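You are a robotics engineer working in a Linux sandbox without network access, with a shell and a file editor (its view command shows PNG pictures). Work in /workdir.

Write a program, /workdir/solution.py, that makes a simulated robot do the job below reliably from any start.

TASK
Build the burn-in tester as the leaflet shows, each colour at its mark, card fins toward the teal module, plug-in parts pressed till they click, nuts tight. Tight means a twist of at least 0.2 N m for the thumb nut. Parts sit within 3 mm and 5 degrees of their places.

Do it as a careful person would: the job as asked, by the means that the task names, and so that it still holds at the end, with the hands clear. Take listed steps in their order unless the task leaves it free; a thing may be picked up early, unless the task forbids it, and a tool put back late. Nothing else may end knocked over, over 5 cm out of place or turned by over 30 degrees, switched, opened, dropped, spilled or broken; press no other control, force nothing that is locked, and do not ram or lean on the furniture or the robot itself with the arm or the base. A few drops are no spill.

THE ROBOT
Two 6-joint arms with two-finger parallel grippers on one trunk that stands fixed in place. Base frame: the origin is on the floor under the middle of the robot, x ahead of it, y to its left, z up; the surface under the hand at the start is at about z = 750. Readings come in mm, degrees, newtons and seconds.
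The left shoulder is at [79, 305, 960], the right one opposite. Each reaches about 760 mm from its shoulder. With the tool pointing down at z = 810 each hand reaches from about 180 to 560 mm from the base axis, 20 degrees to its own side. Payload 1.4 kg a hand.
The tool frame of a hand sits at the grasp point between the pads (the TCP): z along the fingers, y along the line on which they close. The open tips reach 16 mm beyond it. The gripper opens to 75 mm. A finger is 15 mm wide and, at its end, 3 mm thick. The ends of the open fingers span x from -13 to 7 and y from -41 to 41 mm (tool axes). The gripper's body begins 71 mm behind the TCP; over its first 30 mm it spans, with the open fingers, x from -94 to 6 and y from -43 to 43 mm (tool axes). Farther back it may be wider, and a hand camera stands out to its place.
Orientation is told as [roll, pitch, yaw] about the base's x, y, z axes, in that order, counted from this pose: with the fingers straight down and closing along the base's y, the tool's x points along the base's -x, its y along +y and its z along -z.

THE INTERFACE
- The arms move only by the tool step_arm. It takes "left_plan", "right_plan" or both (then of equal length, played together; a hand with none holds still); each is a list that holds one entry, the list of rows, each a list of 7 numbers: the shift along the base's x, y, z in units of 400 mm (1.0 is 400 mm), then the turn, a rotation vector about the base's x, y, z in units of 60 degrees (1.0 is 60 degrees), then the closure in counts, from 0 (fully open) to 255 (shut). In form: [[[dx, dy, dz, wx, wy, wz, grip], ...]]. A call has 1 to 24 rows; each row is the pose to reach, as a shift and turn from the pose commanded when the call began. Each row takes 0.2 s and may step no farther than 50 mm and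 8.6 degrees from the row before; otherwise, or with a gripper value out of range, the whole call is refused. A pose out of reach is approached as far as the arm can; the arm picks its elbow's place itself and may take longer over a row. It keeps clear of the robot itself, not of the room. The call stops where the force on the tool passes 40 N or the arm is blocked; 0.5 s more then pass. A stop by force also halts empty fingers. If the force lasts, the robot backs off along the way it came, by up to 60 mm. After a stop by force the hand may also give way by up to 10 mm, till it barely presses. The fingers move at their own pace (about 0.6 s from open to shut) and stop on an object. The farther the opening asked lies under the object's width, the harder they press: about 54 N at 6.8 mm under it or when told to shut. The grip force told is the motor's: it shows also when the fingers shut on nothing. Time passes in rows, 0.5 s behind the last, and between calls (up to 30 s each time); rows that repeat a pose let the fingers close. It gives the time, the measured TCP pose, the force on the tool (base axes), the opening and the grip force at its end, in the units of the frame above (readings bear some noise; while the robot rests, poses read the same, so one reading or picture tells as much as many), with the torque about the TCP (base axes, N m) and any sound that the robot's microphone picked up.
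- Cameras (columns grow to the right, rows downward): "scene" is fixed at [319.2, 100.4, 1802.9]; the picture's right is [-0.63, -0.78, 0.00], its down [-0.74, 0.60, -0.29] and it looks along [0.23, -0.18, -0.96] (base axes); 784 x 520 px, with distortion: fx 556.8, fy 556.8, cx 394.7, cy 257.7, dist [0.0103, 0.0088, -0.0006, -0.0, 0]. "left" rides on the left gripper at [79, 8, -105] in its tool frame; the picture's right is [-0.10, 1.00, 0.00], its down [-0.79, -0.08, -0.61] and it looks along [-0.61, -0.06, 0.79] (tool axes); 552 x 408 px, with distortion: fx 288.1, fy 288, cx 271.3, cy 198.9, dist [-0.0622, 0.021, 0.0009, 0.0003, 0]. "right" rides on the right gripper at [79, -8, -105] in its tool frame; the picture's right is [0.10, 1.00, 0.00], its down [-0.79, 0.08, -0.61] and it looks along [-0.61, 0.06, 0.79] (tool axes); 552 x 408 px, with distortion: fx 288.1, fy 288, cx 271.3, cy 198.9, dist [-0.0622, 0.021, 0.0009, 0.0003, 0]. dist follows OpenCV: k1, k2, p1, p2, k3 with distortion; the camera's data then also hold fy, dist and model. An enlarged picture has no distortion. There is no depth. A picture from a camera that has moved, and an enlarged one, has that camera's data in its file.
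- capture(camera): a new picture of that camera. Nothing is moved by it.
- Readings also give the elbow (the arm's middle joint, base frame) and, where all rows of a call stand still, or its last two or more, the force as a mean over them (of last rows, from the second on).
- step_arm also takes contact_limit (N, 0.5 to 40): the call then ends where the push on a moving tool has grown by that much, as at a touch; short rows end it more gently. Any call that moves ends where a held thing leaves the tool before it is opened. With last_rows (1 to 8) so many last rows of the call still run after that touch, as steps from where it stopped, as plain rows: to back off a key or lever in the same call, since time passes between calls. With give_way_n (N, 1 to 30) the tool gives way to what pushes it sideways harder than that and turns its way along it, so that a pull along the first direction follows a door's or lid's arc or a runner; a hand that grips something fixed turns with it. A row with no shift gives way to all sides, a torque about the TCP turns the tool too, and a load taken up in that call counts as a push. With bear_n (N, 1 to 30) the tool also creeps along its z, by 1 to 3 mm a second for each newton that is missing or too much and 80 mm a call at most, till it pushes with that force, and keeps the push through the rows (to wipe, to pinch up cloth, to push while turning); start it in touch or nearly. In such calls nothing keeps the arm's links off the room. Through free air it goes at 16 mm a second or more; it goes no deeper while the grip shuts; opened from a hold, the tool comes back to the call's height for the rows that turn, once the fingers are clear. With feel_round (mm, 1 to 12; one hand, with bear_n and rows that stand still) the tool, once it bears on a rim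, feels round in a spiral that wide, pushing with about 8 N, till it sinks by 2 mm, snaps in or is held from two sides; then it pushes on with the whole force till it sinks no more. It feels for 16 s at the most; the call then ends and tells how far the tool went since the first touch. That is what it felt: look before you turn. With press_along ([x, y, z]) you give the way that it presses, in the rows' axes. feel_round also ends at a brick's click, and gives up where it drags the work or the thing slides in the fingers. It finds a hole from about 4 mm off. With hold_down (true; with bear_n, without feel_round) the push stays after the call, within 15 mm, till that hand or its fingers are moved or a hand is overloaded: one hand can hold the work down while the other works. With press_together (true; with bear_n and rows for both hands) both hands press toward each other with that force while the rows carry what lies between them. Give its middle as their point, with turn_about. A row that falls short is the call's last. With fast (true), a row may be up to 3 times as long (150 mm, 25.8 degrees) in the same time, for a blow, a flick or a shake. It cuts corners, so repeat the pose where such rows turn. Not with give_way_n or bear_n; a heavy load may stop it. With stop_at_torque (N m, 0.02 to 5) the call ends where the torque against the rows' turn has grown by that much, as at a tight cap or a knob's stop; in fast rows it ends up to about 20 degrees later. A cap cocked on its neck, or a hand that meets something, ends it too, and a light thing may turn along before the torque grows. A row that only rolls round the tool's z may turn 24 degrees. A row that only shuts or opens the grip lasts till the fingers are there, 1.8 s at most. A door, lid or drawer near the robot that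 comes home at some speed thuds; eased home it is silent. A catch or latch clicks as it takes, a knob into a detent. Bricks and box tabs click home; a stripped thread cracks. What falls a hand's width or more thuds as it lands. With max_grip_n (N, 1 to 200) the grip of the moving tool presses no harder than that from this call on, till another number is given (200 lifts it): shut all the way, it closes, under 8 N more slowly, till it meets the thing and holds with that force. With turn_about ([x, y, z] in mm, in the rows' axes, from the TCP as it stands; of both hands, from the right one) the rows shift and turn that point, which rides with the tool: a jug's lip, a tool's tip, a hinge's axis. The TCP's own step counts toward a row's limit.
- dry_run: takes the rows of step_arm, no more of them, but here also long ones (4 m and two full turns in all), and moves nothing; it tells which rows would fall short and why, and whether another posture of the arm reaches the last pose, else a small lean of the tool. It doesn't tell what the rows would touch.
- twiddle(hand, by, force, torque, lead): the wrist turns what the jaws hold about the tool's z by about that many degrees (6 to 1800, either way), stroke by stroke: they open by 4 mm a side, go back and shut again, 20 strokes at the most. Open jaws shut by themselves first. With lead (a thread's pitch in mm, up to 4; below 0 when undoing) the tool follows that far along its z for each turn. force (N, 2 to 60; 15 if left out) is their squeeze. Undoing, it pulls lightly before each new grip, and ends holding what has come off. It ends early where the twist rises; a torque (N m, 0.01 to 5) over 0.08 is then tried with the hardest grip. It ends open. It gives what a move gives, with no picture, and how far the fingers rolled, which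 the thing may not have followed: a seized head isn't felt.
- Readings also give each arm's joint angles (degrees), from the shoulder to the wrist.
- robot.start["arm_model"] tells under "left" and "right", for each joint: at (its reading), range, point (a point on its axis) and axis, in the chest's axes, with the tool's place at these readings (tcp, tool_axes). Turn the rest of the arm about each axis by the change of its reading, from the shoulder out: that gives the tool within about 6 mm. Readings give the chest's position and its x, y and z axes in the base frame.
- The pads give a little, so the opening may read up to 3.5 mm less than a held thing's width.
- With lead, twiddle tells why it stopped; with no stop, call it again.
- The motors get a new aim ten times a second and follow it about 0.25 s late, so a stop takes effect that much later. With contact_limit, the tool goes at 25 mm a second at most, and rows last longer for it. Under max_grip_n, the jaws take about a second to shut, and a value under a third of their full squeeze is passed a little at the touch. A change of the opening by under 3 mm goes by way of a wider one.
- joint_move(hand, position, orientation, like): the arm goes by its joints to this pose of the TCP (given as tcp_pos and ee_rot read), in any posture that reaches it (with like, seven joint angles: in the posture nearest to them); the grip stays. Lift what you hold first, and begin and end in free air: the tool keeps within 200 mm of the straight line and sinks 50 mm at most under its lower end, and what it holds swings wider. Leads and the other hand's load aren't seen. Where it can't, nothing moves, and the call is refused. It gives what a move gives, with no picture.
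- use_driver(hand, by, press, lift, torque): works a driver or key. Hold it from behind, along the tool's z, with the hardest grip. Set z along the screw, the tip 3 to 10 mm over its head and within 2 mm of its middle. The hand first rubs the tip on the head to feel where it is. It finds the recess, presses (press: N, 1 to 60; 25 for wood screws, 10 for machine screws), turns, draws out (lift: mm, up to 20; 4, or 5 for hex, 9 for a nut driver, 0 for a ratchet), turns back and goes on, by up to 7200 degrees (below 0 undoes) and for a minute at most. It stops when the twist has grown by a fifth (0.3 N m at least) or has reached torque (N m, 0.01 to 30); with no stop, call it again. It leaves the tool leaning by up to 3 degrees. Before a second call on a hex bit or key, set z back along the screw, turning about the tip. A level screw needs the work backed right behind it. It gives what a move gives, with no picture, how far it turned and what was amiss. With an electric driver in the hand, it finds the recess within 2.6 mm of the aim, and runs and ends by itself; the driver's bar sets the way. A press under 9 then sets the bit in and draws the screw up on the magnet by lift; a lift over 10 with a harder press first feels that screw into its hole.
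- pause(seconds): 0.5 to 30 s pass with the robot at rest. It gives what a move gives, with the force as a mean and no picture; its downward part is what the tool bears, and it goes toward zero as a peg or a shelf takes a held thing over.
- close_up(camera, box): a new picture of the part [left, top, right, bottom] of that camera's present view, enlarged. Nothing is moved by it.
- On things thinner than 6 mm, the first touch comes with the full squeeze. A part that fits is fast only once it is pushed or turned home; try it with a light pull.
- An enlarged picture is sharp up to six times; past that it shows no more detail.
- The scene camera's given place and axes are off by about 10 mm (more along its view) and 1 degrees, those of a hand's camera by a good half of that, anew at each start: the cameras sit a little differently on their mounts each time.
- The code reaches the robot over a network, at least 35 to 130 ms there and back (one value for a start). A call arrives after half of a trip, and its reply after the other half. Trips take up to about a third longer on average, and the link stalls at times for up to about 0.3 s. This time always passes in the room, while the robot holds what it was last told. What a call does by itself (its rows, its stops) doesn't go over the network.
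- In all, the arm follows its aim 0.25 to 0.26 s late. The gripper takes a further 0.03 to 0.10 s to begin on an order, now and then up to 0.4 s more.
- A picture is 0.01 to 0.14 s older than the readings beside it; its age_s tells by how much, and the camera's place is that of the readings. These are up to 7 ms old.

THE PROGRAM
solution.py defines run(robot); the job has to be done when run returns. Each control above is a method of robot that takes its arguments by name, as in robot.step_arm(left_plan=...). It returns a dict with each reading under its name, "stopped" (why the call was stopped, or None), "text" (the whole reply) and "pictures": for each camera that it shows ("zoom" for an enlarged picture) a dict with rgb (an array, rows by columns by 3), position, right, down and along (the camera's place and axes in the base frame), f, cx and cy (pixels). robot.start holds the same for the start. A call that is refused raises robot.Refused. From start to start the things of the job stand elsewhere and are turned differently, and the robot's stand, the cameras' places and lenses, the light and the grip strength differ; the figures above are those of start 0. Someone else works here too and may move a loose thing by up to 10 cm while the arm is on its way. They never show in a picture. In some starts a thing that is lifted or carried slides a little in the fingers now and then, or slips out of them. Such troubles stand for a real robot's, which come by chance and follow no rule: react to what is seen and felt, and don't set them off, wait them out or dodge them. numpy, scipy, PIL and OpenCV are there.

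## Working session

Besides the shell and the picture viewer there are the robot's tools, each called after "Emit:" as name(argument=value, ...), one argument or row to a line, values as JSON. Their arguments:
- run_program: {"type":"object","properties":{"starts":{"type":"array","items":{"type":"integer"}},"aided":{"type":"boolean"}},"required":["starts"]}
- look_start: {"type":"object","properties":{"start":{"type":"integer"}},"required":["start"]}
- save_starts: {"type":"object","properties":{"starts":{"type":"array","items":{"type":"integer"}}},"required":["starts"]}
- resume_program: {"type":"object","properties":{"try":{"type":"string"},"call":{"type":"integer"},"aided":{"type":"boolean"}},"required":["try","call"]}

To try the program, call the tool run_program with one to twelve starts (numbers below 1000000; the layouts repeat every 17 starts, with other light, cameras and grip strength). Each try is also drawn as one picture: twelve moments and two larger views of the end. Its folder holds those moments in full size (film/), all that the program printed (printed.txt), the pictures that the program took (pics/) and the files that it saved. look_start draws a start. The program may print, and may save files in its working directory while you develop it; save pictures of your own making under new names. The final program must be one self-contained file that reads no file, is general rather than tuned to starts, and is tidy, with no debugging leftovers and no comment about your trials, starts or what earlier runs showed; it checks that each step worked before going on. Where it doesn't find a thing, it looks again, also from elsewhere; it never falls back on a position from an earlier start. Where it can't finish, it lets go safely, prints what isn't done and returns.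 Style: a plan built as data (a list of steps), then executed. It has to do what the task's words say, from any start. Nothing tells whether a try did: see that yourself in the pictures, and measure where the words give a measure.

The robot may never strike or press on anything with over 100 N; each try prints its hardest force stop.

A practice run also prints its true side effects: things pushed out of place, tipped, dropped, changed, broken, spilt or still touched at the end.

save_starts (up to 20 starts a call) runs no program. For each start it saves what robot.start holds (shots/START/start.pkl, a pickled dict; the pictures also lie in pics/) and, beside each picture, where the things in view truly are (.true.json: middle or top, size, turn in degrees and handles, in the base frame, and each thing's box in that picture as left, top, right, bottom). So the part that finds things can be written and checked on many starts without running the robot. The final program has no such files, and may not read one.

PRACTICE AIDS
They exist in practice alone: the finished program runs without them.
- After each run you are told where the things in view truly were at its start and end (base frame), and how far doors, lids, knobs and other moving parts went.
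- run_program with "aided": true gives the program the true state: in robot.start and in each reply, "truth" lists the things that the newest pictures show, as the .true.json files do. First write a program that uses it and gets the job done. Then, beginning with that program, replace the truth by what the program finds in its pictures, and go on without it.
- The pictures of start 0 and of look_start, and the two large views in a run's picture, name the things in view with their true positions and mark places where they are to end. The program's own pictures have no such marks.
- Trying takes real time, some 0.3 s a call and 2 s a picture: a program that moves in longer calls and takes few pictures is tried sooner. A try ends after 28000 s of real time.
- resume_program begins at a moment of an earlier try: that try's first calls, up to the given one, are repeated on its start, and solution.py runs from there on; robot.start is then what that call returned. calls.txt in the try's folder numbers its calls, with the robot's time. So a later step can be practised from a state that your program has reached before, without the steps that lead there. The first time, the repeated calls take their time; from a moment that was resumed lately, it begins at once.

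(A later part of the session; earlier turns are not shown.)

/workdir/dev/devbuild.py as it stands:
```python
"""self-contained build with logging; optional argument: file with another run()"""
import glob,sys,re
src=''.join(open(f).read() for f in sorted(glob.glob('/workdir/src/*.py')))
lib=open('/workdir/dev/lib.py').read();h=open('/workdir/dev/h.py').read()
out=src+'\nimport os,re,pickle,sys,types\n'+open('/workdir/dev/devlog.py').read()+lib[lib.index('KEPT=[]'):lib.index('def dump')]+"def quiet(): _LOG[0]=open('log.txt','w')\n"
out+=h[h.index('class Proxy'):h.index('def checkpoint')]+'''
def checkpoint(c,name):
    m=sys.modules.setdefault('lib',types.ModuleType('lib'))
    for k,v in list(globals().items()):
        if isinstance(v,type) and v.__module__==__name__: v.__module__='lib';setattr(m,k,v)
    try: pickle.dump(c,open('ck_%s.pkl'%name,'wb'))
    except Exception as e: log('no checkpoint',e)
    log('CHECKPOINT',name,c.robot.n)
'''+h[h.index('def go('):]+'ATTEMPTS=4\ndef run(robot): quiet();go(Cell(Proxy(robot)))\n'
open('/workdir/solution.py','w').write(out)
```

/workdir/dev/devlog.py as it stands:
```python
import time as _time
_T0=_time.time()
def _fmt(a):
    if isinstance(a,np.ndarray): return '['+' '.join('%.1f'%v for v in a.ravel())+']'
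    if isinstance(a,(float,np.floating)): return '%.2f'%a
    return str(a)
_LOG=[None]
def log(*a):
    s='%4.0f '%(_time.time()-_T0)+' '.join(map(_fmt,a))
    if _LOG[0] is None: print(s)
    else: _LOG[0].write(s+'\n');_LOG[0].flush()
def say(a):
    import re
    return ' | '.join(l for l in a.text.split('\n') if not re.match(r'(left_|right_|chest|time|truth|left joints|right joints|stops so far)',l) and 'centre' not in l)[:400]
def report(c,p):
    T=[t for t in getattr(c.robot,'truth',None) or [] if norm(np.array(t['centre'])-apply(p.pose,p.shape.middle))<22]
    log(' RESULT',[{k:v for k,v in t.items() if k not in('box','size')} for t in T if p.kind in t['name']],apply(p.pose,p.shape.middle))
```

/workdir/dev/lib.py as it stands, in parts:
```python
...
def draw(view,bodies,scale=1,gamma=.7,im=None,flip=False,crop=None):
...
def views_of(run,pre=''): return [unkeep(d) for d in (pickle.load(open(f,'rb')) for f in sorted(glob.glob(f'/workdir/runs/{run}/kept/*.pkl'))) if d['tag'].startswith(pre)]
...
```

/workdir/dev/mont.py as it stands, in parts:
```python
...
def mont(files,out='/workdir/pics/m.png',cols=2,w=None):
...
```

Emit:
run_program(
  starts=[36,38,39,40,41,42,43,44,45,46,47,48],
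)

```text
start 36: the program ran to its end; ended at 626 s after 445 calls; force stops 0; side effects: none; picture: runs/031_start36/film.png
truly, at the start (base frame, mm): retaining bar middle [645.0, -339.0, 766.0], turned -100.0 degrees; fan cartridge middle [625.0, 235.0, 784.0], turned -57.0 degrees; fan cartridge middle [677.0, 154.0, 784.0], turned -57.0 degrees; plug-in relay middle [520.0, -374.0, 767.0], turned -67.0 degrees; plug-in relay middle [498.0, -297.0, 767.0], turned -82.0 degrees; power module middle [561.0, -308.0, 763.0], turned -87.0 degrees; network module middle [577.0, -222.0, 763.0], turned -90.0 degrees; red computer card middle [411.0, 201.0, 786.0], turned -95.0 degrees; yellow computer card middle [405.0, 138.0, 786.0], turned -95.0 degrees; green computer card middle [417.0, 265.0, 786.0], turned -95.0 degrees; white computer card middle [408.0, 169.0, 786.0], turned -95.0 degrees; orange computer card middle [414.0, 233.0, 786.0], turned -95.0 degrees; purple blade fuse middle [421.0, -207.0, 764.0], turned -89.0 degrees; orange blade fuse middle [421.0, -171.0, 764.0], turned -89.0 degrees; orange blade fuse middle [422.0, -243.0, 764.0], turned -89.0 degrees; purple blade fuse middle [422.0, -315.0, 764.0], turned -89.0 degrees
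truly, at the end (base frame, mm): retaining bar middle [645.0, -339.0, 766.0], turned -100.0 degrees; fan cartridge middle [459.0, -87.0, 793.0], turned -92.0 degrees; fan cartridge middle [461.0, -15.0, 793.0], turned -91.0 degrees; plug-in relay middle [449.0, 55.0, 780.0], turned -92.0 degrees; plug-in relay middle [445.0, -157.0, 780.0], turned -91.0 degrees; power module middle [346.0, 57.0, 776.0], turned -91.0 degrees; network module middle [341.0, -155.0, 776.0], turned -91.0 degrees; red computer card middle [402.0, 2.0, 797.0], turned -91.0 degrees; yellow computer card middle [401.0, -24.0, 797.0], turned -91.0 degrees; green computer card middle [401.0, -51.0, 797.0], turned -91.0 degrees; white computer card middle [400.0, -76.0, 797.0], turned -91.0 degrees; orange computer card middle [400.0, -102.0, 797.0], turned -91.0 degrees; purple blade fuse middle [345.0, -231.0, 764.0], turned -53.0 degrees; orange blade fuse middle [323.0, -203.0, 764.0], turned -53.0 degrees; orange blade fuse middle [366.0, -260.0, 764.0], turned -52.0 degrees; purple blade fuse middle [410.0, -316.0, 764.0], turned -53.0 degrees
fit fuse 5 of 5: no hand can bring a fuse to its seat
fit fuse 5 of 5: no hand can bring a fuse to its seat
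fit fuse 5 of 5: no hand can bring a fuse to its seat
fit fuse 5 of 5: no hand can bring a fuse to its seat
NOT DONE 15 fit fuse 5 of 5
fit fuse 4 of 5: no hand can bring a fuse to its seat
fit fuse 4 of 5: no hand can bring a fuse to its seat
fit fuse 4 of 5: no hand can bring a fuse to its seat
fit fuse 4 of 5: no hand can bring a fuse to its seat
NOT DONE 16 fit fuse 4 of 5

start 38: the program ran to its end; ended at 1274 s after 773 calls; force stops 0; side effects: none; picture: runs/031_start38/film.png
truly, at the start (base frame, mm): retaining bar middle [660.0, -299.0, 766.0], turned -94.0 degrees; fan cartridge middle [625.0, 302.0, 784.0], turned -90.0 degrees; fan cartridge middle [626.0, 206.0, 784.0], turned -90.0 degrees; plug-in relay middle [563.0, -361.0, 767.0], turned -119.0 degrees; plug-in relay middle [546.0, -426.0, 767.0], turned -118.0 degrees; power module middle [558.0, -288.0, 763.0], turned -83.0 degrees; network module middle [557.0, -223.0, 763.0], turned -86.0 degrees; red computer card middle [484.0, 206.0, 786.0], turned -82.0 degrees; yellow computer card middle [493.0, 142.0, 786.0], turned -82.0 degrees; green computer card middle [475.0, 269.0, 786.0], turned -82.0 degrees; white computer card middle [488.0, 174.0, 786.0], turned -82.0 degrees; orange computer card middle [479.0, 237.0, 786.0], turned -82.0 degrees; purple blade fuse middle [392.0, -205.0, 764.0], turned -102.0 degrees; orange blade fuse middle [399.0, -170.0, 764.0], turned -102.0 degrees; orange blade fuse middle [384.0, -240.0, 764.0], turned -102.0 degrees; purple blade fuse middle [369.0, -311.0, 764.0], turned -102.0 degrees
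truly, at the end (base frame, mm): retaining bar middle [607.0, -303.0, 754.0], turned -97.0 degrees; fan cartridge middle [479.0, -57.0, 793.0], turned -90.0 degrees; fan cartridge middle [479.0, 15.0, 793.0], turned -89.0 degrees; plug-in relay middle [466.0, -127.0, 780.0], turned -90.0 degrees; plug-in relay middle [466.0, 85.0, 780.0], turned -91.0 degrees; power module middle [363.0, 84.0, 776.0], turned -90.0 degrees; network module middle [363.0, -128.0, 776.0], turned -90.0 degrees; red computer card middle [420.0, 30.0, 797.0], turned -90.0 degrees; yellow computer card middle [420.0, 4.0, 798.0], turned -90.0 degrees; green computer card middle [420.0, -22.0, 797.0], turned -90.0 degrees; white computer card middle [420.0, -47.0, 797.0], turned -90.0 degrees; orange computer card middle [420.0, -74.0, 797.0], turned -90.0 degrees; purple blade fuse middle [350.0, -48.0, 774.0], turned -90.0 degrees; orange blade fuse middle [350.0, 5.0, 774.0], turned -90.0 degrees; orange blade fuse middle [350.0, -74.0, 774.0], turned -89.0 degrees; purple blade fuse middle [350.0, 30.0, 774.0], turned -90.0 degrees
fit bar 1 of 1: the bar slipped out of the fingers
fit bar 1 of 1: no hand can bring a bar to its seat
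fit bar 1 of 1: no hand can bring a bar to its seat
fit bar 1 of 1: no hand can bring a bar to its seat
NOT DONE 20 fit bar 1 of 1
done

start 39: the program ran to its end; ended at 854 s after 603 calls; force stops 11, the hardest at 67 N; side effects: none; picture: runs/031_start39/film.png
truly, at the start (base frame, mm): retaining bar middle [644.0, -344.0, 766.0], turned -93.0 degrees; fan cartridge middle [566.0, 256.0, 784.0], turned -60.0 degrees; fan cartridge middle [613.0, 172.0, 784.0], turned -60.0 degrees; plug-in relay middle [563.0, -358.0, 767.0], turned -92.0 degrees; plug-in relay middle [553.0, -451.0, 767.0], turned -50.0 degrees; power module middle [568.0, -285.0, 763.0], turned -89.0 degrees; network module middle [557.0, -220.0, 763.0], turned -94.0 degrees; red computer card middle [407.0, 193.0, 786.0], turned -124.0 degrees; yellow computer card middle [372.0, 140.0, 786.0], turned -124.0 degrees; green computer card middle [443.0, 247.0, 786.0], turned -124.0 degrees; white computer card middle [390.0, 167.0, 786.0], turned -124.0 degrees; orange computer card middle [425.0, 220.0, 786.0], turned -124.0 degrees; purple blade fuse middle [368.0, -256.0, 764.0], turned -65.0 degrees; orange blade fuse middle [353.0, -223.0, 764.0], turned -65.0 degrees; orange blade fuse middle [383.0, -288.0, 764.0], turned -65.0 degrees; purple blade fuse middle [413.0, -354.0, 764.0], turned -65.0 degrees
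truly, at the end (base frame, mm): retaining bar middle [404.0, -48.0, 834.0], turned -91.0 degrees; fan cartridge middle [462.0, -85.0, 793.0], turned -91.0 degrees; fan cartridge middle [464.0, -13.0, 793.0], turned -91.0 degrees; plug-in relay middle [448.0, -155.0, 780.0], turned -91.0 degrees; plug-in relay middle [452.0, 57.0, 780.0], turned -91.0 degrees; power module middle [350.0, 60.0, 776.0], turned -92.0 degrees; network module middle [344.0, -152.0, 776.0], turned -91.0 degrees; red computer card middle [406.0, 4.0, 797.0], turned -91.0 degrees; yellow computer card middle [405.0, -22.0, 797.0], turned -91.0 degrees; green computer card middle [404.0, -48.0, 797.0], turned -91.0 degrees; white computer card middle [403.0, -74.0, 797.0], turned -91.0 degrees; orange computer card middle [403.0, -100.0, 797.0], turned -91.0 degrees; purple blade fuse middle [334.0, -72.0, 773.0], turned -91.0 degrees; orange blade fuse middle [333.0, -98.0, 773.0], turned -91.0 degrees; orange blade fuse middle [334.0, -46.0, 773.0], turned -91.0 degrees; purple blade fuse middle [336.0, 6.0, 773.0], turned -91.0 degrees
fit module 2 of 2: the teal module has moved
fit nut 2 of 2: the right arm was stopped on its way
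fit nut 2 of 2: the right arm was stopped on its way
fit nut 2 of 2: the right arm was stopped on its way
fit nut 2 of 2: the right arm was stopped on its way
while taking the hands away: the right arm was stopped on its way
NOT DONE 21 fit nut 2 of 2
tighten nut 2 of 2: the right arm was stopped on its way
tighten nut 2 of 2: the right arm was stopped on its way
tighten nut 2 of 2: the right arm was stopped on its way
tighten nut 2 of 2: the right arm was stopped on its way
while taking the hands away: the right arm was stopped on its way
NOT DONE 22 tighten nut 2 of 2

start 40: the program ran to its end; ended at 884 s after 626 calls; force stops 0; side effects: none; picture: runs/031_start40/film.png
truly, at the start (base frame, mm): retaining bar middle [662.0, -338.0, 766.0], turned -88.0 degrees; fan cartridge middle [676.0, 266.0, 784.0], turned -74.0 degrees; fan cartridge middle [703.0, 174.0, 784.0], turned -74.0 degrees; plug-in relay middle [510.0, -390.0, 767.0], turned -94.0 degrees; plug-in relay middle [514.0, -438.0, 767.0], turned -117.0 degrees; power module middle [563.0, -308.0, 763.0], turned -86.0 degrees; network module middle [563.0, -233.0, 763.0], turned -90.0 degrees; red computer card middle [459.0, 218.0, 786.0], turned -113.0 degrees; yellow computer card middle [434.0, 159.0, 786.0], turned -113.0 degrees; green computer card middle [484.0, 277.0, 786.0], turned -113.0 degrees; white computer card middle [446.0, 188.0, 786.0], turned -113.0 degrees; orange computer card middle [471.0, 247.0, 786.0], turned -113.0 degrees; purple blade fuse middle [374.0, -262.0, 764.0], turned -66.0 degrees; orange blade fuse middle [359.0, -229.0, 764.0], turned -66.0 degrees; orange blade fuse middle [388.0, -295.0, 764.0], turned -66.0 degrees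; purple blade fuse middle [418.0, -361.0, 764.0], turned -66.0 degrees
truly, at the end (base frame, mm): retaining bar middle [658.0, -337.0, 766.0], turned -88.0 degrees; fan cartridge middle [478.0, -70.0, 793.0], turned -88.0 degrees; fan cartridge middle [476.0, 3.0, 793.0], turned -88.0 degrees; plug-in relay middle [467.0, -140.0, 780.0], turned -89.0 degrees; plug-in relay middle [520.0, -442.0, 767.0], turned -118.0 degrees; power module middle [358.0, 69.0, 776.0], turned -88.0 degrees; network module middle [364.0, -143.0, 776.0], turned -88.0 degrees; red computer card middle [417.0, 16.0, 797.0], turned -88.0 degrees; yellow computer card middle [418.0, -9.0, 797.0], turned -88.0 degrees; green computer card middle [418.0, -36.0, 797.0], turned -88.0 degrees; white computer card middle [419.0, -62.0, 797.0], turned -88.0 degrees; orange computer card middle [420.0, -87.0, 797.0], turned -88.0 degrees; purple blade fuse middle [349.0, -64.0, 773.0], turned -88.0 degrees; orange blade fuse middle [350.0, -89.0, 773.0], turned -88.0 degrees; orange blade fuse middle [348.0, -37.0, 774.0], turned -88.0 degrees; purple blade fuse middle [347.0, 15.0, 773.0], turned -89.0 degrees
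fit relay 1 of 2: the fingers missed the relay
fit relay 1 of 2: the relay has moved
fit relay 1 of 2: the fingers missed the relay
fit relay 1 of 2: the relay has moved
NOT DONE 7 fit relay 1 of 2
fit bar 1 of 1: the bar slipped out of the fingers
fit bar 1 of 1: no hand can bring a bar to its seat
fit bar 1 of 1: no hand can bring a bar to its seat
fit bar 1 of 1: no hand can bring a bar to its seat
NOT DONE 20 fit bar 1 of 1

start 41: the program ran to its end; ended at 1166 s after 735 calls; force stops 0; side effects: none; picture: runs/031_start41/film.png
truly, at the start (base frame, mm): retaining bar middle [649.0, -316.0, 766.0], turned -104.0 degrees; fan cartridge middle [620.0, 235.0, 784.0], turned -81.0 degrees; fan cartridge middle [636.0, 140.0, 784.0], turned -81.0 degrees; plug-in relay middle [493.0, -287.0, 767.0], turned -83.0 degrees; plug-in relay middle [464.0, -445.0, 767.0], turned -80.0 degrees; power module middle [562.0, -303.0, 763.0], turned -97.0 degrees; network module middle [560.0, -222.0, 763.0], turned -87.0 degrees; red computer card middle [431.0, 206.0, 786.0], turned -95.0 degrees; yellow computer card middle [425.0, 143.0, 786.0], turned -95.0 degrees; green computer card middle [437.0, 270.0, 786.0], turned -95.0 degrees; white computer card middle [428.0, 174.0, 786.0], turned -95.0 degrees; orange computer card middle [434.0, 238.0, 786.0], turned -95.0 degrees; purple blade fuse middle [389.0, -241.0, 764.0], turned -111.0 degrees; orange blade fuse middle [402.0, -208.0, 764.0], turned -111.0 degrees; orange blade fuse middle [376.0, -275.0, 764.0], turned -111.0 degrees; purple blade fuse middle [351.0, -342.0, 764.0], turned -111.0 degrees
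truly, at the end (base frame, mm): retaining bar middle [406.0, -32.0, 834.0], turned -92.0 degrees; fan cartridge middle [464.0, -71.0, 793.0], turned -92.0 degrees; fan cartridge middle [467.0, 1.0, 793.0], turned -92.0 degrees; plug-in relay middle [456.0, 71.0, 780.0], turned -92.0 degrees; plug-in relay middle [448.0, -141.0, 780.0], turned -93.0 degrees; power module middle [353.0, 75.0, 776.0], turned -92.0 degrees; network module middle [345.0, -137.0, 776.0], turned -92.0 degrees; red computer card middle [409.0, 19.0, 797.0], turned -92.0 degrees; yellow computer card middle [408.0, -7.0, 797.0], turned -92.0 degrees; green computer card middle [407.0, -33.0, 797.0], turned -92.0 degrees; white computer card middle [406.0, -59.0, 797.0], turned -92.0 degrees; orange computer card middle [405.0, -85.0, 797.0], turned -92.0 degrees; purple blade fuse middle [336.0, -57.0, 774.0], turned -92.0 degrees; orange blade fuse middle [338.0, -5.0, 774.0], turned -92.0 degrees; orange blade fuse middle [335.0, -83.0, 774.0], turned -92.0 degrees; purple blade fuse middle [339.0, 21.0, 774.0], turned -92.0 degrees
done

start 42: the program ran to its end; ended at 1295 s after 739 calls; force stops 0; side effects: none; picture: runs/031_start42/film.png
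truly, at the start (base frame, mm): retaining bar middle [636.0, -362.0, 766.0], turned -88.0 degrees; fan cartridge middle [645.0, 189.0, 784.0], turned -105.0 degrees; fan cartridge middle [620.0, 96.0, 784.0], turned -105.0 degrees; plug-in relay middle [563.0, -420.0, 767.0], turned -98.0 degrees; plug-in relay middle [574.0, -499.0, 767.0], turned -116.0 degrees; power module middle [570.0, -336.0, 763.0], turned -86.0 degrees; network module middle [561.0, -277.0, 763.0], turned -98.0 degrees; red computer card middle [500.0, 182.0, 786.0], turned -68.0 degrees; yellow computer card middle [524.0, 123.0, 786.0], turned -68.0 degrees; green computer card middle [475.0, 241.0, 786.0], turned -68.0 degrees; white computer card middle [512.0, 153.0, 786.0], turned -68.0 degrees; orange computer card middle [488.0, 212.0, 786.0], turned -68.0 degrees; purple blade fuse middle [483.0, -316.0, 764.0], turned -84.0 degrees; orange blade fuse middle [479.0, -281.0, 764.0], turned -84.0 degrees; orange blade fuse middle [487.0, -352.0, 764.0], turned -84.0 degrees; purple blade fuse middle [495.0, -424.0, 764.0], turned -84.0 degrees
truly, at the end (base frame, mm): retaining bar middle [412.0, -77.0, 834.0], turned -92.0 degrees; fan cartridge middle [470.0, -116.0, 793.0], turned -91.0 degrees; fan cartridge middle [472.0, -44.0, 793.0], turned -92.0 degrees; plug-in relay middle [454.0, -185.0, 780.0], turned -92.0 degrees; plug-in relay middle [461.0, 26.0, 780.0], turned -92.0 degrees; power module middle [358.0, 30.0, 776.0], turned -92.0 degrees; network module middle [351.0, -182.0, 776.0], turned -92.0 degrees; red computer card middle [414.0, -26.0, 797.0], turned -92.0 degrees; yellow computer card middle [413.0, -52.0, 797.0], turned -92.0 degrees; green computer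 card middle [412.0, -78.0, 797.0], turned -92.0 degrees; white computer card middle [411.0, -104.0, 797.0], turned -92.0 degrees; orange computer card middle [410.0, -130.0, 797.0], turned -92.0 degrees; purple blade fuse middle [341.0, -102.0, 774.0], turned -92.0 degrees; orange blade fuse middle [340.0, -128.0, 774.0], turned -92.0 degrees; orange blade fuse middle [342.0, -76.0, 774.0], turned -92.0 degrees; purple blade fuse middle [344.0, -23.0, 774.0], turned -92.0 degrees
tighten nut 1 of 2: the fingers missed the nut
tighten nut 1 of 2: the fingers missed the nut
done

start 43: the program ran to its end; ended at 1212 s after 728 calls; force stops 0; side effects: none; picture: runs/031_start43/film.png
truly, at the start (base frame, mm): retaining bar middle [659.0, -384.0, 766.0], turned -98.0 degrees; fan cartridge middle [677.0, 210.0, 784.0], turned -103.0 degrees; fan cartridge middle [656.0, 117.0, 784.0], turned -103.0 degrees; plug-in relay middle [599.0, -412.0, 767.0], turned -99.0 degrees; plug-in relay middle [543.0, -434.0, 767.0], turned -85.0 degrees; power module middle [558.0, -333.0, 763.0], turned -107.0 degrees; network module middle [558.0, -268.0, 763.0], turned -85.0 degrees; red computer card middle [528.0, 185.0, 786.0], turned -105.0 degrees; yellow computer card middle [511.0, 123.0, 786.0], turned -105.0 degrees; green computer card middle [544.0, 247.0, 786.0], turned -105.0 degrees; white computer card middle [519.0, 154.0, 786.0], turned -105.0 degrees; orange computer card middle [536.0, 216.0, 786.0], turned -105.0 degrees; purple blade fuse middle [448.0, -318.0, 764.0], turned -70.0 degrees; orange blade fuse middle [436.0, -284.0, 764.0], turned -70.0 degrees; orange blade fuse middle [460.0, -352.0, 764.0], turned -70.0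 degrees; purple blade fuse middle [485.0, -420.0, 764.0], turned -70.0 degrees
truly, at the end (base frame, mm): retaining bar middle [419.0, -66.0, 834.0], turned -97.0 degrees; fan cartridge middle [473.0, -109.0, 793.0], turned -97.0 degrees; fan cartridge middle [482.0, -38.0, 793.0], turned -97.0 degrees; plug-in relay middle [478.0, 33.0, 780.0], turned -97.0 degrees; plug-in relay middle [451.0, -177.0, 780.0], turned -98.0 degrees; power module middle [376.0, 47.0, 776.0], turned -97.0 degrees; network module middle [349.0, -163.0, 776.0], turned -98.0 degrees; red computer card middle [426.0, -14.0, 797.0], turned -97.0 degrees; yellow computer card middle [423.0, -40.0, 797.0], turned -97.0 degrees; green computer card middle [419.0, -66.0, 797.0], turned -97.0 degrees; white computer card middle [416.0, -92.0, 797.0], turned -97.0 degrees; orange computer card middle [413.0, -117.0, 797.0], turned -97.0 degrees; purple blade fuse middle [347.0, -82.0, 774.0], turned -97.0 degrees; orange blade fuse middle [343.0, -109.0, 774.0], turned -98.0 degrees; orange blade fuse middle [350.0, -57.0, 774.0], turned -97.0 degrees; purple blade fuse middle [357.0, -5.0, 774.0], turned -98.0 degrees
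tighten nut 1 of 2: the chassis is not where it was
done

start 44: the program ran to its end; ended at 1180 s after 707 calls; force stops 1, the hardest at 40 N; side effects: none; picture: runs/031_start44/film.png
truly, at the start (base frame, mm): retaining bar middle [651.0, -361.0, 766.0], turned -92.0 degrees; fan cartridge middle [705.0, 82.0, 784.0], turned -89.0 degrees; fan cartridge middle [706.0, -14.0, 784.0], turned -89.0 degrees; plug-in relay middle [538.0, -417.0, 767.0], turned -73.0 degrees; plug-in relay middle [579.0, -473.0, 767.0], turned -117.0 degrees; power module middle [573.0, -348.0, 763.0], turned -94.0 degrees; network module middle [582.0, -269.0, 763.0], turned -90.0 degrees; red computer card middle [503.0, 147.0, 786.0], turned -89.0 degrees; yellow computer card middle [505.0, 83.0, 786.0], turned -89.0 degrees; green computer card middle [502.0, 211.0, 786.0], turned -89.0 degrees; white computer card middle [504.0, 115.0, 786.0], turned -89.0 degrees; orange computer card middle [503.0, 179.0, 786.0], turned -89.0 degrees; purple blade fuse middle [451.0, -346.0, 764.0], turned -106.0 degrees; orange blade fuse middle [461.0, -312.0, 764.0], turned -106.0 degrees; orange blade fuse middle [441.0, -381.0, 764.0], turned -106.0 degrees; purple blade fuse middle [420.0, -450.0, 764.0], turned -106.0 degrees
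truly, at the end (base frame, mm): retaining bar middle [402.0, -99.0, 834.0], turned -93.0 degrees; fan cartridge middle [459.0, -138.0, 793.0], turned -93.0 degrees; fan cartridge middle [463.0, -66.0, 793.0], turned -93.0 degrees; plug-in relay middle [442.0, -208.0, 780.0], turned -92.0 degrees; plug-in relay middle [453.0, 4.0, 780.0], turned -93.0 degrees; power module middle [351.0, 10.0, 776.0], turned -93.0 degrees; network module middle [339.0, -202.0, 777.0], turned -93.0 degrees; red computer card middle [405.0, -48.0, 797.0], turned -93.0 degrees; yellow computer card middle [403.0, -74.0, 797.0], turned -93.0 degrees; green computer card middle [402.0, -100.0, 797.0], turned -93.0 degrees; white computer card middle [401.0, -126.0, 797.0], turned -93.0 degrees; orange computer card middle [399.0, -152.0, 797.0], turned -92.0 degrees; purple blade fuse middle [331.0, -121.0, 774.0], turned -92.0 degrees; orange blade fuse middle [329.0, -147.0, 774.0], turned -93.0 degrees; orange blade fuse middle [332.0, -96.0, 774.0], turned -93.0 degrees; purple blade fuse middle [335.0, -44.0, 774.0], turned -93.0 degrees
done

start 45: the program ran to its end; ended at 1270 s after 741 calls; force stops 0; side effects: none; picture: runs/031_start45/film.png
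truly, at the start (base frame, mm): retaining bar middle [655.0, -404.0, 766.0], turned -81.0 degrees; fan cartridge middle [691.0, 224.0, 784.0], turned -110.0 degrees; fan cartridge middle [658.0, 134.0, 784.0], turned -110.0 degrees; plug-in relay middle [580.0, -400.0, 767.0], turned -77.0 degrees; plug-in relay middle [522.0, -491.0, 767.0], turned -99.0 degrees; power module middle [645.0, -278.0, 763.0], turned -88.0 degrees; network module middle [568.0, -265.0, 763.0], turned -83.0 degrees; red computer card middle [494.0, 191.0, 786.0], turned -106.0 degrees; yellow computer card middle [477.0, 129.0, 786.0], turned -106.0 degrees; green computer card middle [512.0, 253.0, 786.0], turned -106.0 degrees; white computer card middle [486.0, 160.0, 786.0], turned -106.0 degrees; orange computer card middle [503.0, 222.0, 786.0], turned -106.0 degrees; purple blade fuse middle [435.0, -199.0, 764.0], turned -89.0 degrees; orange blade fuse middle [435.0, -163.0, 764.0], turned -89.0 degrees; orange blade fuse middle [435.0, -235.0, 764.0], turned -89.0 degrees; purple blade fuse middle [436.0, -307.0, 764.0], turned -89.0 degrees
truly, at the end (base frame, mm): retaining bar middle [407.0, -30.0, 834.0], turned -90.0 degrees; fan cartridge middle [465.0, 7.0, 793.0], turned -90.0 degrees; fan cartridge middle [466.0, -65.0, 793.0], turned -90.0 degrees; plug-in relay middle [454.0, -135.0, 780.0], turned -89.0 degrees; plug-in relay middle [451.0, 77.0, 780.0], turned -90.0 degrees; power module middle [349.0, 75.0, 776.0], turned -89.0 degrees; network module middle [350.0, -137.0, 777.0], turned -89.0 degrees; red computer card middle [406.0, 22.0, 797.0], turned -89.0 degrees; yellow computer card middle [407.0, -4.0, 797.0], turned -89.0 degrees; green computer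 card middle [407.0, -30.0, 797.0], turned -89.0 degrees; white computer card middle [407.0, -56.0, 797.0], turned -89.0 degrees; orange computer card middle [407.0, -82.0, 797.0], turned -89.0 degrees; purple blade fuse middle [337.0, -57.0, 774.0], turned -89.0 degrees; orange blade fuse middle [337.0, -5.0, 774.0], turned -89.0 degrees; orange blade fuse middle [337.0, -83.0, 774.0], turned -89.0 degrees; purple blade fuse middle [336.0, 22.0, 774.0], turned -89.0 degrees
fit module 2 of 2: the teal module has moved
tighten nut 1 of 2: the fingers missed the nut
done

start 46: the program ran to its end; ended at 1179 s after 737 calls; force stops 0; side effects: none; picture: runs/031_start46/film.png
truly, at the start (base frame, mm): retaining bar middle [650.0, -400.0, 766.0], turned -96.0 degrees; fan cartridge middle [664.0, 245.0, 784.0], turned -101.0 degrees; fan cartridge middle [645.0, 151.0, 784.0], turned -101.0 degrees; plug-in relay middle [584.0, -419.0, 767.0], turned -110.0 degrees; plug-in relay middle [492.0, -456.0, 767.0], turned -105.0 degrees; power module middle [569.0, -352.0, 763.0], turned -87.0 degrees; network module middle [574.0, -280.0, 763.0], turned -94.0 degrees; red computer card middle [492.0, 169.0, 786.0], turned -86.0 degrees; yellow computer card middle [496.0, 105.0, 786.0], turned -86.0 degrees; green computer card middle [488.0, 233.0, 786.0], turned -86.0 degrees; white computer card middle [494.0, 137.0, 786.0], turned -86.0 degrees; orange computer card middle [490.0, 201.0, 786.0], turned -86.0 degrees; purple blade fuse middle [375.0, -318.0, 764.0], turned -64.0 degrees; orange blade fuse middle [359.0, -286.0, 764.0], turned -64.0 degrees; orange blade fuse middle [391.0, -351.0, 764.0], turned -64.0 degrees;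 purple blade fuse middle [423.0, -415.0, 764.0], turned -64.0 degrees
truly, at the end (base frame, mm): retaining bar middle [412.0, -83.0, 834.0], turned -92.0 degrees; fan cartridge middle [470.0, -121.0, 793.0], turned -91.0 degrees; fan cartridge middle [472.0, -48.0, 793.0], turned -92.0 degrees; plug-in relay middle [461.0, 22.0, 780.0], turned -92.0 degrees; plug-in relay middle [455.0, -190.0, 780.0], turned -92.0 degrees; power module middle [358.0, 25.0, 776.0], turned -91.0 degrees; network module middle [351.0, -187.0, 776.0], turned -92.0 degrees; red computer card middle [413.0, -31.0, 797.0], turned -91.0 degrees; yellow computer card middle [413.0, -57.0, 797.0], turned -91.0 degrees; green computer card middle [412.0, -83.0, 797.0], turned -91.0 degrees; white computer card middle [411.0, -109.0, 797.0], turned -91.0 degrees; orange computer card middle [410.0, -135.0, 797.0], turned -91.0 degrees; purple blade fuse middle [341.0, -107.0, 774.0], turned -92.0 degrees; orange blade fuse middle [340.0, -132.0, 774.0], turned -92.0 degrees; orange blade fuse middle [342.0, -81.0, 774.0], turned -92.0 degrees; purple blade fuse middle [344.0, -29.0, 774.0], turned -92.0 degrees
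done

start 47: the program ran to its end; ended at 1186 s after 705 calls; force stops 0; side effects: none; picture: runs/031_start47/film.png
truly, at the start (base frame, mm): retaining bar middle [651.0, -389.0, 766.0], turned -92.0 degrees; fan cartridge middle [671.0, 203.0, 784.0], turned -122.0 degrees; fan cartridge middle [620.0, 122.0, 784.0], turned -122.0 degrees; plug-in relay middle [506.0, -331.0, 767.0], turned -100.0 degrees; plug-in relay middle [553.0, -455.0, 767.0], turned -107.0 degrees; power module middle [561.0, -333.0, 763.0], turned -88.0 degrees; network module middle [584.0, -271.0, 763.0], turned -100.0 degrees; red computer card middle [472.0, 171.0, 786.0], turned -110.0 degrees; yellow computer card middle [450.0, 110.0, 786.0], turned -110.0 degrees; green computer card middle [494.0, 231.0, 786.0], turned -110.0 degrees; white computer card middle [461.0, 141.0, 786.0], turned -110.0 degrees; orange computer card middle [483.0, 201.0, 786.0], turned -110.0 degrees; purple blade fuse middle [452.0, -314.0, 764.0], turned -85.0 degrees; orange blade fuse middle [449.0, -278.0, 764.0], turned -85.0 degrees; orange blade fuse middle [455.0, -350.0, 764.0], turned -85.0 degrees; purple blade fuse middle [460.0, -421.0, 764.0], turned -85.0 degrees
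truly, at the end (base frame, mm): retaining bar middle [407.0, -85.0, 834.0], turned -94.0 degrees; fan cartridge middle [464.0, -125.0, 793.0], turned -93.0 degrees; fan cartridge middle [469.0, -53.0, 793.0], turned -93.0 degrees; plug-in relay middle [447.0, -193.0, 780.0], turned -94.0 degrees; plug-in relay middle [460.0, 18.0, 780.0], turned -94.0 degrees; power module middle [357.0, 24.0, 776.0], turned -93.0 degrees; network module middle [344.0, -187.0, 776.0], turned -94.0 degrees; red computer card middle [411.0, -33.0, 797.0], turned -93.0 degrees; yellow computer card middle [409.0, -59.0, 797.0], turned -93.0 degrees; green computer card middle [408.0, -85.0, 797.0], turned -93.0 degrees; white computer card middle [406.0, -111.0, 797.0], turned -93.0 degrees; orange computer card middle [405.0, -137.0, 797.0], turned -93.0 degrees; purple blade fuse middle [336.0, -107.0, 774.0], turned -94.0 degrees; orange blade fuse middle [335.0, -133.0, 774.0], turned -94.0 degrees; orange blade fuse middle [338.0, -81.0, 774.0], turned -94.0 degrees; purple blade fuse middle [341.0, -29.0, 774.0], turned -93.0 degrees
fit nut 1 of 2: the right arm was stopped on its way
done

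start 48: the program ran to its end; ended at 1186 s after 714 calls; force stops 0; side effects: none; picture: runs/031_start48/film.png
truly, at the start (base frame, mm): retaining bar middle [659.0, -374.0, 766.0], turned -83.0 degrees; fan cartridge middle [683.0, 207.0, 784.0], turned -99.0 degrees; fan cartridge middle [668.0, 112.0, 784.0], turned -99.0 degrees; plug-in relay middle [534.0, -411.0, 767.0], turned -123.0 degrees; plug-in relay middle [524.0, -511.0, 767.0], turned -76.0 degrees; power module middle [558.0, -339.0, 763.0], turned -80.0 degrees; network module middle [589.0, -283.0, 763.0], turned -93.0 degrees; red computer card middle [483.0, 186.0, 786.0], turned -127.0 degrees; yellow computer card middle [444.0, 135.0, 786.0], turned -127.0 degrees; green computer card middle [521.0, 237.0, 786.0], turned -127.0 degrees; white computer card middle [463.0, 161.0, 786.0], turned -127.0 degrees; orange computer card middle [502.0, 212.0, 786.0], turned -127.0 degrees; purple blade fuse middle [436.0, -320.0, 764.0], turned -110.0 degrees; orange blade fuse middle [448.0, -286.0, 764.0], turned -110.0 degrees; orange blade fuse middle [424.0, -354.0, 764.0], turned -110.0 degrees; purple blade fuse middle [399.0, -422.0, 764.0], turned -110.0 degrees
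truly, at the end (base frame, mm): retaining bar middle [416.0, -74.0, 834.0], turned -94.0 degrees; fan cartridge middle [473.0, -114.0, 793.0], turned -94.0 degrees; fan cartridge middle [479.0, -42.0, 793.0], turned -94.0 degrees; plug-in relay middle [453.0, -182.0, 781.0], turned -95.0 degrees; plug-in relay middle [471.0, 29.0, 780.0], turned -95.0 degrees; power module middle [368.0, 37.0, 776.0], turned -94.0 degrees; network module middle [352.0, -175.0, 776.0], turned -94.0 degrees; red computer card middle [421.0, -22.0, 797.0], turned -94.0 degrees; yellow computer card middle [419.0, -48.0, 797.0], turned -94.0 degrees; green computer card middle [417.0, -73.0, 797.0], turned -94.0 degrees; white computer card middle [415.0, -99.0, 797.0], turned -94.0 degrees; orange computer card middle [413.0, -125.0, 797.0], turned -94.0 degrees; purple blade fuse middle [345.0, -94.0, 774.0], turned -94.0 degrees; orange blade fuse middle [343.0, -120.0, 774.0], turned -94.0 degrees; orange blade fuse middle [347.0, -68.0, 774.0], turned -94.0 degrees; purple blade fuse middle [351.0, -16.0, 774.0], turned -94.0 degrees
done
```

```bash
cd /workdir; sed -n '/STEP 3 /,/STEP 4 /p' runs/031_start36/log.txt | grep -v "miss\|locate" | cut -c1-150; sed -n '/STEP 20 /,/TROUBLE/p' runs/031_start38/log.txt | cut -c1-150;  sed -n '/STEP 20 /,/TROUBLE/p' runs/031_start40/log.txt | cut -c1-150; sed -n '/STEP 7 /,/STEP 8 /p' runs/031_start40/log.txt | grep -v "miss \|locate"| cut -c1-150
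```

```text
 201 #### STEP 3 draw the chassis within reach
 201 CHECKPOINT 3 47
 201 lane 28.93 28.93 0
 213 left chassis 0.90 774 [1.8 -1.1 0.5 0.1 -0.2 0.1] 2.84
 215 right chassis 0.91 837 [1.4 1.0 -0.4 -0.0 -0.1 -0.1] 1.51
 220 gaps [10.6, 10.6] [0.7 -0.0 -0.0]
 230 lag [8.5 0.5 -0.0] [array([ 5.2, -3.2, -2.4]), array([ 9.4,  3.2, -5.1])]
 241 left chassis 0.88 789 [0.6 -0.6 -1.0 0.2 -0.0 -2.4] 2.29
 244 right chassis 0.92 862 [0.4 2.1 0.4 0.0 0.1 -0.1] 1.18
 244 chassis [397.6 -57.2 0.0 0.0 0.0 -2.4]
 356 #### STEP 4 fit module 2 of 2
1402 #### STEP 20 fit bar 1 of 1
1402 CHECKPOINT 20 542
1410 == stage bar right 0 -21 [560.0 -130.0 0.0 0.0 0.0 180.0]
1419   miss right [-2.6 -1.1 -2.2 -0.0 0.5 0.2] [1.5 -0.1 2.5 0.2 -0.3 -0.0]
1420 inspect bar right 0.81 310 [2.5 -0.2 1.8 -0.0 -0.5 0.2]
1421   miss right [-1.5 0.5 -1.6 0.0 0.2 -0.1] [-0.1 -0.8 1.2 0.2 -0.0 0.1]
1422   miss right [-0.4 -0.4 1.7 -0.2 -0.1 0.1] [-1.0 -0.5 0.2 0.3 0.1 0.0]
1423  at [0.8 -1.2 1.8 0.3 -0.2 -0.2] [7.4 1.6 -0.5]
1424  gripped [1.0 -1.2 1.4 0.2 0.0 -0.2] 22.80
1428   miss right [1.7 2.7 1.6 -0.1 -0.5 0.2] [-1.2 -0.7 1.2 0.1 0.0 0.1]
1428  lifted 0.00
1428 TROUBLE fit bar 1 of 1 the bar slipped out of the fingers
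1502 #### STEP 20 fit bar 1 of 1
1502 CHECKPOINT 20 575
1507 == stage bar right 0 -19 [530.0 -70.0 0.0 0.0 0.0 180.0]
1517   miss right [1.0 -2.2 -2.5 -0.5 0.3 0.0] [-0.8 0.6 -2.4 0.3 0.0 -0.2]
1518 inspect bar right 0.93 314 [2.3 -5.2 0.1 -0.1 -0.1 -0.2]
1519   resync right [-2.9 -0.9 -0.8 -0.1 0.3 -0.1] [-0.2 -0.7 -3.9 -0.0 0.2 -0.2]
1520   miss right [0.3 1.8 0.3 0.1 -0.1 0.1] [0.0 0.0 0.0 0.0 0.0 0.0]
1521  at [-0.0 -0.5 1.5 -0.1 -0.1 0.0] [-4.7 -0.2 1.8]
1523  gripped [2.1 -0.8 2.1 -0.1 -0.6 -0.1] 22.70
1526  lifted 0.00
1526 TROUBLE fit bar 1 of 1 the bar slipped out of the fingers
 455 #### STEP 7 fit relay 1 of 2
 455 CHECKPOINT 7 153
 464 == stage relay right 30 0 [320.0 140.0 0.0 -0.0 -0.0 -105.0]
 476 inspect relay right 0.29 44 [0.8 -5.3 1.8 0.0 -0.0 -1.2]
 479 inspect relay right 0.58 101 [-1.1 -7.6 -1.6 -0.3 0.1 -1.2]
 482  at [0.6 0.4 0.9 0.2 -0.2 -0.0] [1.7 -0.4 0.7]
 483  gripped [-1.2 -0.5 -1.2 -0.1 0.1 0.2] 20.20
 483 TROUBLE fit relay 1 of 2 the fingers missed the relay
 534 == stage relay right 24 0 [320.0 140.0 0.0 -0.0 -0.0 -105.0]
 543 inspect relay right 0.38 58 [0.5 -3.6 -0.5 0.1 0.1 -3.9]
 546 inspect relay right 0.54 99 [-1.2 -2.0 1.0 0.1 0.0 -21.6]
 546 TROUBLE fit relay 1 of 2 the relay has moved
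 591 == stage relay right 30 0 [320.0 140.0 0.0 -0.0 -0.0 -105.0]
 601 inspect relay right 0.38 74 [1.3 -6.5 1.2 0.4 -0.3 -1.2]
 604 inspect relay right 0.58 106 [-0.8 -8.7 -1.3 -0.2 0.1 -1.3]
 607  at [1.1 0.7 1.2 -0.0 -0.1 -0.2] [1.3 -0.6 2.0]
 608   resync right [0.1 1.8 4.0 -0.0 -0.0 -0.3] [1.9 0.1 1.7 -0.1 -0.4 0.2]
 612  gripped [0.3 0.2 1.0 -0.0 -0.2 0.3] 19.90
 612 TROUBLE fit relay 1 of 2 the fingers missed the relay
 618   resync right [-1.3 -2.2 -3.9 -0.1 0.7 -0.0] [-0.8 -0.1 -3.8 0.0 0.2 0.3]
 660 == stage relay right 24 0 [320.0 140.0 0.0 -0.0 -0.0 -105.0]
 670 inspect relay right 0.41 60 [0.6 -3.6 0.8 -0.0 0.1 -4.3]
 674 inspect relay right 0.54 94 [-1.0 -2.5 0.7 0.2 0.0 -23.2]
 674 TROUBLE fit relay 1 of 2 the relay has moved
 674 CHECKPOINT fail7 220
 681 #### STEP 8 fit fan 2 of 2
```

View /workdir/runs/031_start36/film.png

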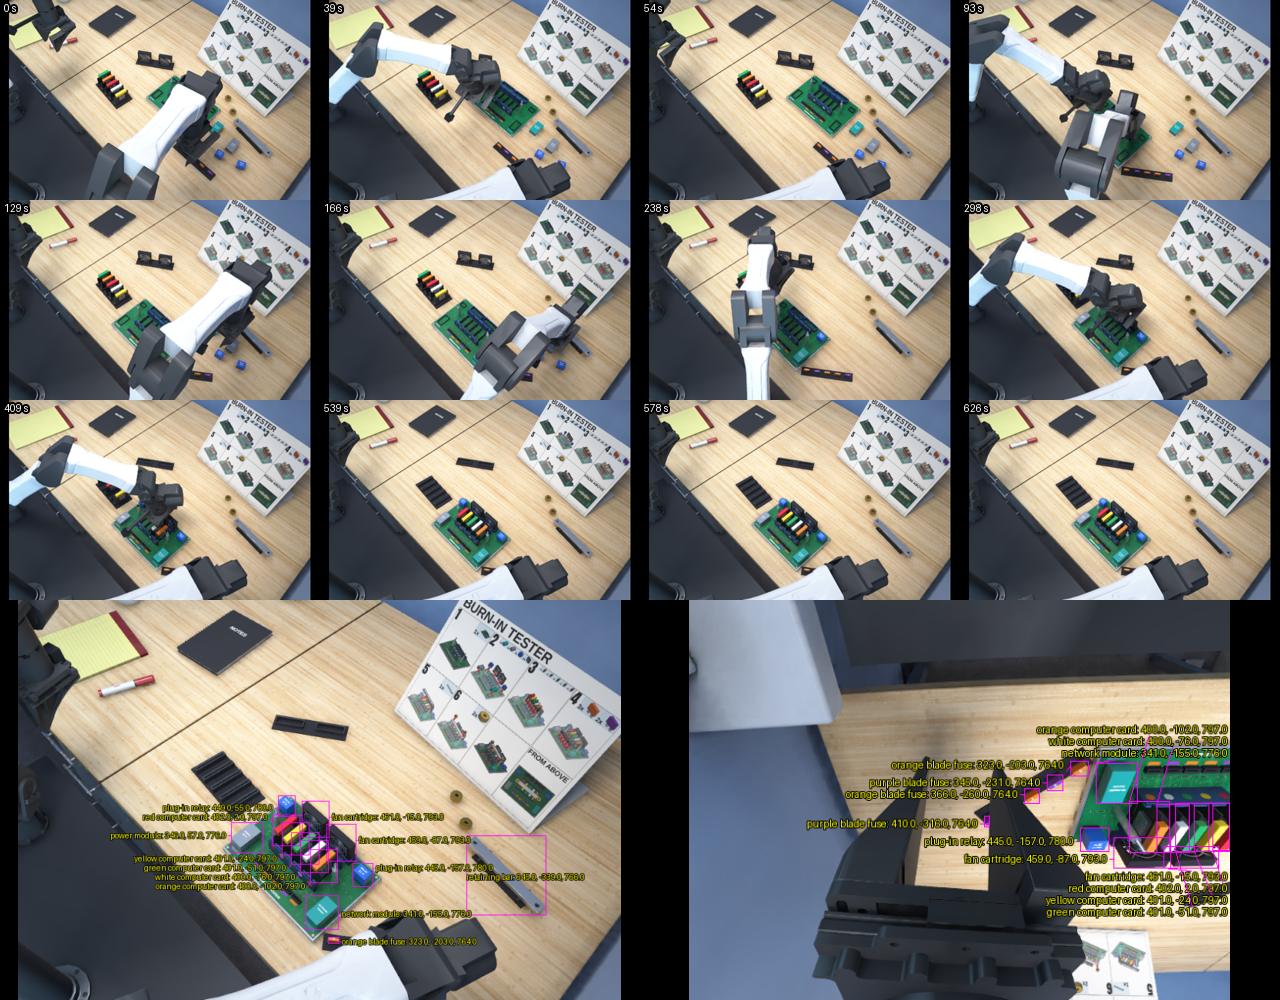

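```bash
cd /workdir; grep "locate fuse strip" runs/031_start36/log.txt | head -3;  grep "locate relay" runs/031_start40/log.txt | head -12; cat > /tmp/t.py <<'E'
from h import *
A=views_of('031_start36','locate fuse strip')[:1]+views_of('031_start36','whole')[:1];B=views_of('031_start40','inspect relay')[1:4]+views_of('031_start40','locate relay')[2:6]
ims=[]
for v in A+B:
    im=draw(v,v.d.get('bodies',[])[:1],flip='insp' in v.tag);cv2.putText(im,v.tag,(3,14),0,.5,(0,255,255),1)
    if 'insp' not in v.tag: im[v.blind>0]//=2
    ims.append(im)
mont(ims,cols=3,w=520)
E
dev/py /tmp/t.py
```

```text
 148   locate fuse strip 0.40 0.37 0.34 282 [638.9 -378.0 -0.3 0.1 -0.2 -11.2]
 155   locate fuse strip 0.40 0.37 0.35 297 [639.9 -373.5 -0.3 -0.0 -0.2 -11.3]
 163   locate fuse strip 0.40 0.37 0.34 291 [638.9 -379.0 -0.5 0.1 -0.2 -11.2]
 154   locate relay 0.56 0.70 0.62 95 [495.3 -447.9 0.5 0.2 -0.0 -117.4]
 160   locate relay 0.55 0.74 0.99 186 [490.5 -395.5 -0.1 -0.0 -0.0 -3.8]
 251   locate relay 0.61 0.70 0.62 96 [495.3 -448.0 0.5 -0.0 -0.1 62.7]
 256   locate relay 0.64 0.73 0.97 184 [490.6 -395.6 -0.2 -0.1 -0.0 -3.8]
 524   locate relay 0.63 0.72 0.59 72 [497.6 -447.5 -2.1 0.1 0.1 83.6]
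 582   locate relay 0.62 0.72 0.62 93 [498.5 -449.8 1.8 -0.0 -0.1 62.5]
 650   locate relay 0.63 0.72 0.54 71 [500.1 -448.7 -1.6 -0.0 0.1 85.3]
1560   locate relay 0.63 0.72 0.55 71 [499.8 -447.9 0.7 0.0 0.1 86.4]
1590   locate relay 0.63 0.71 0.62 94 [501.2 -451.7 0.8 -0.0 -0.2 62.6]
1620   locate relay 0.62 0.72 0.59 73 [499.7 -447.9 -0.5 -0.0 0.0 83.3]
```

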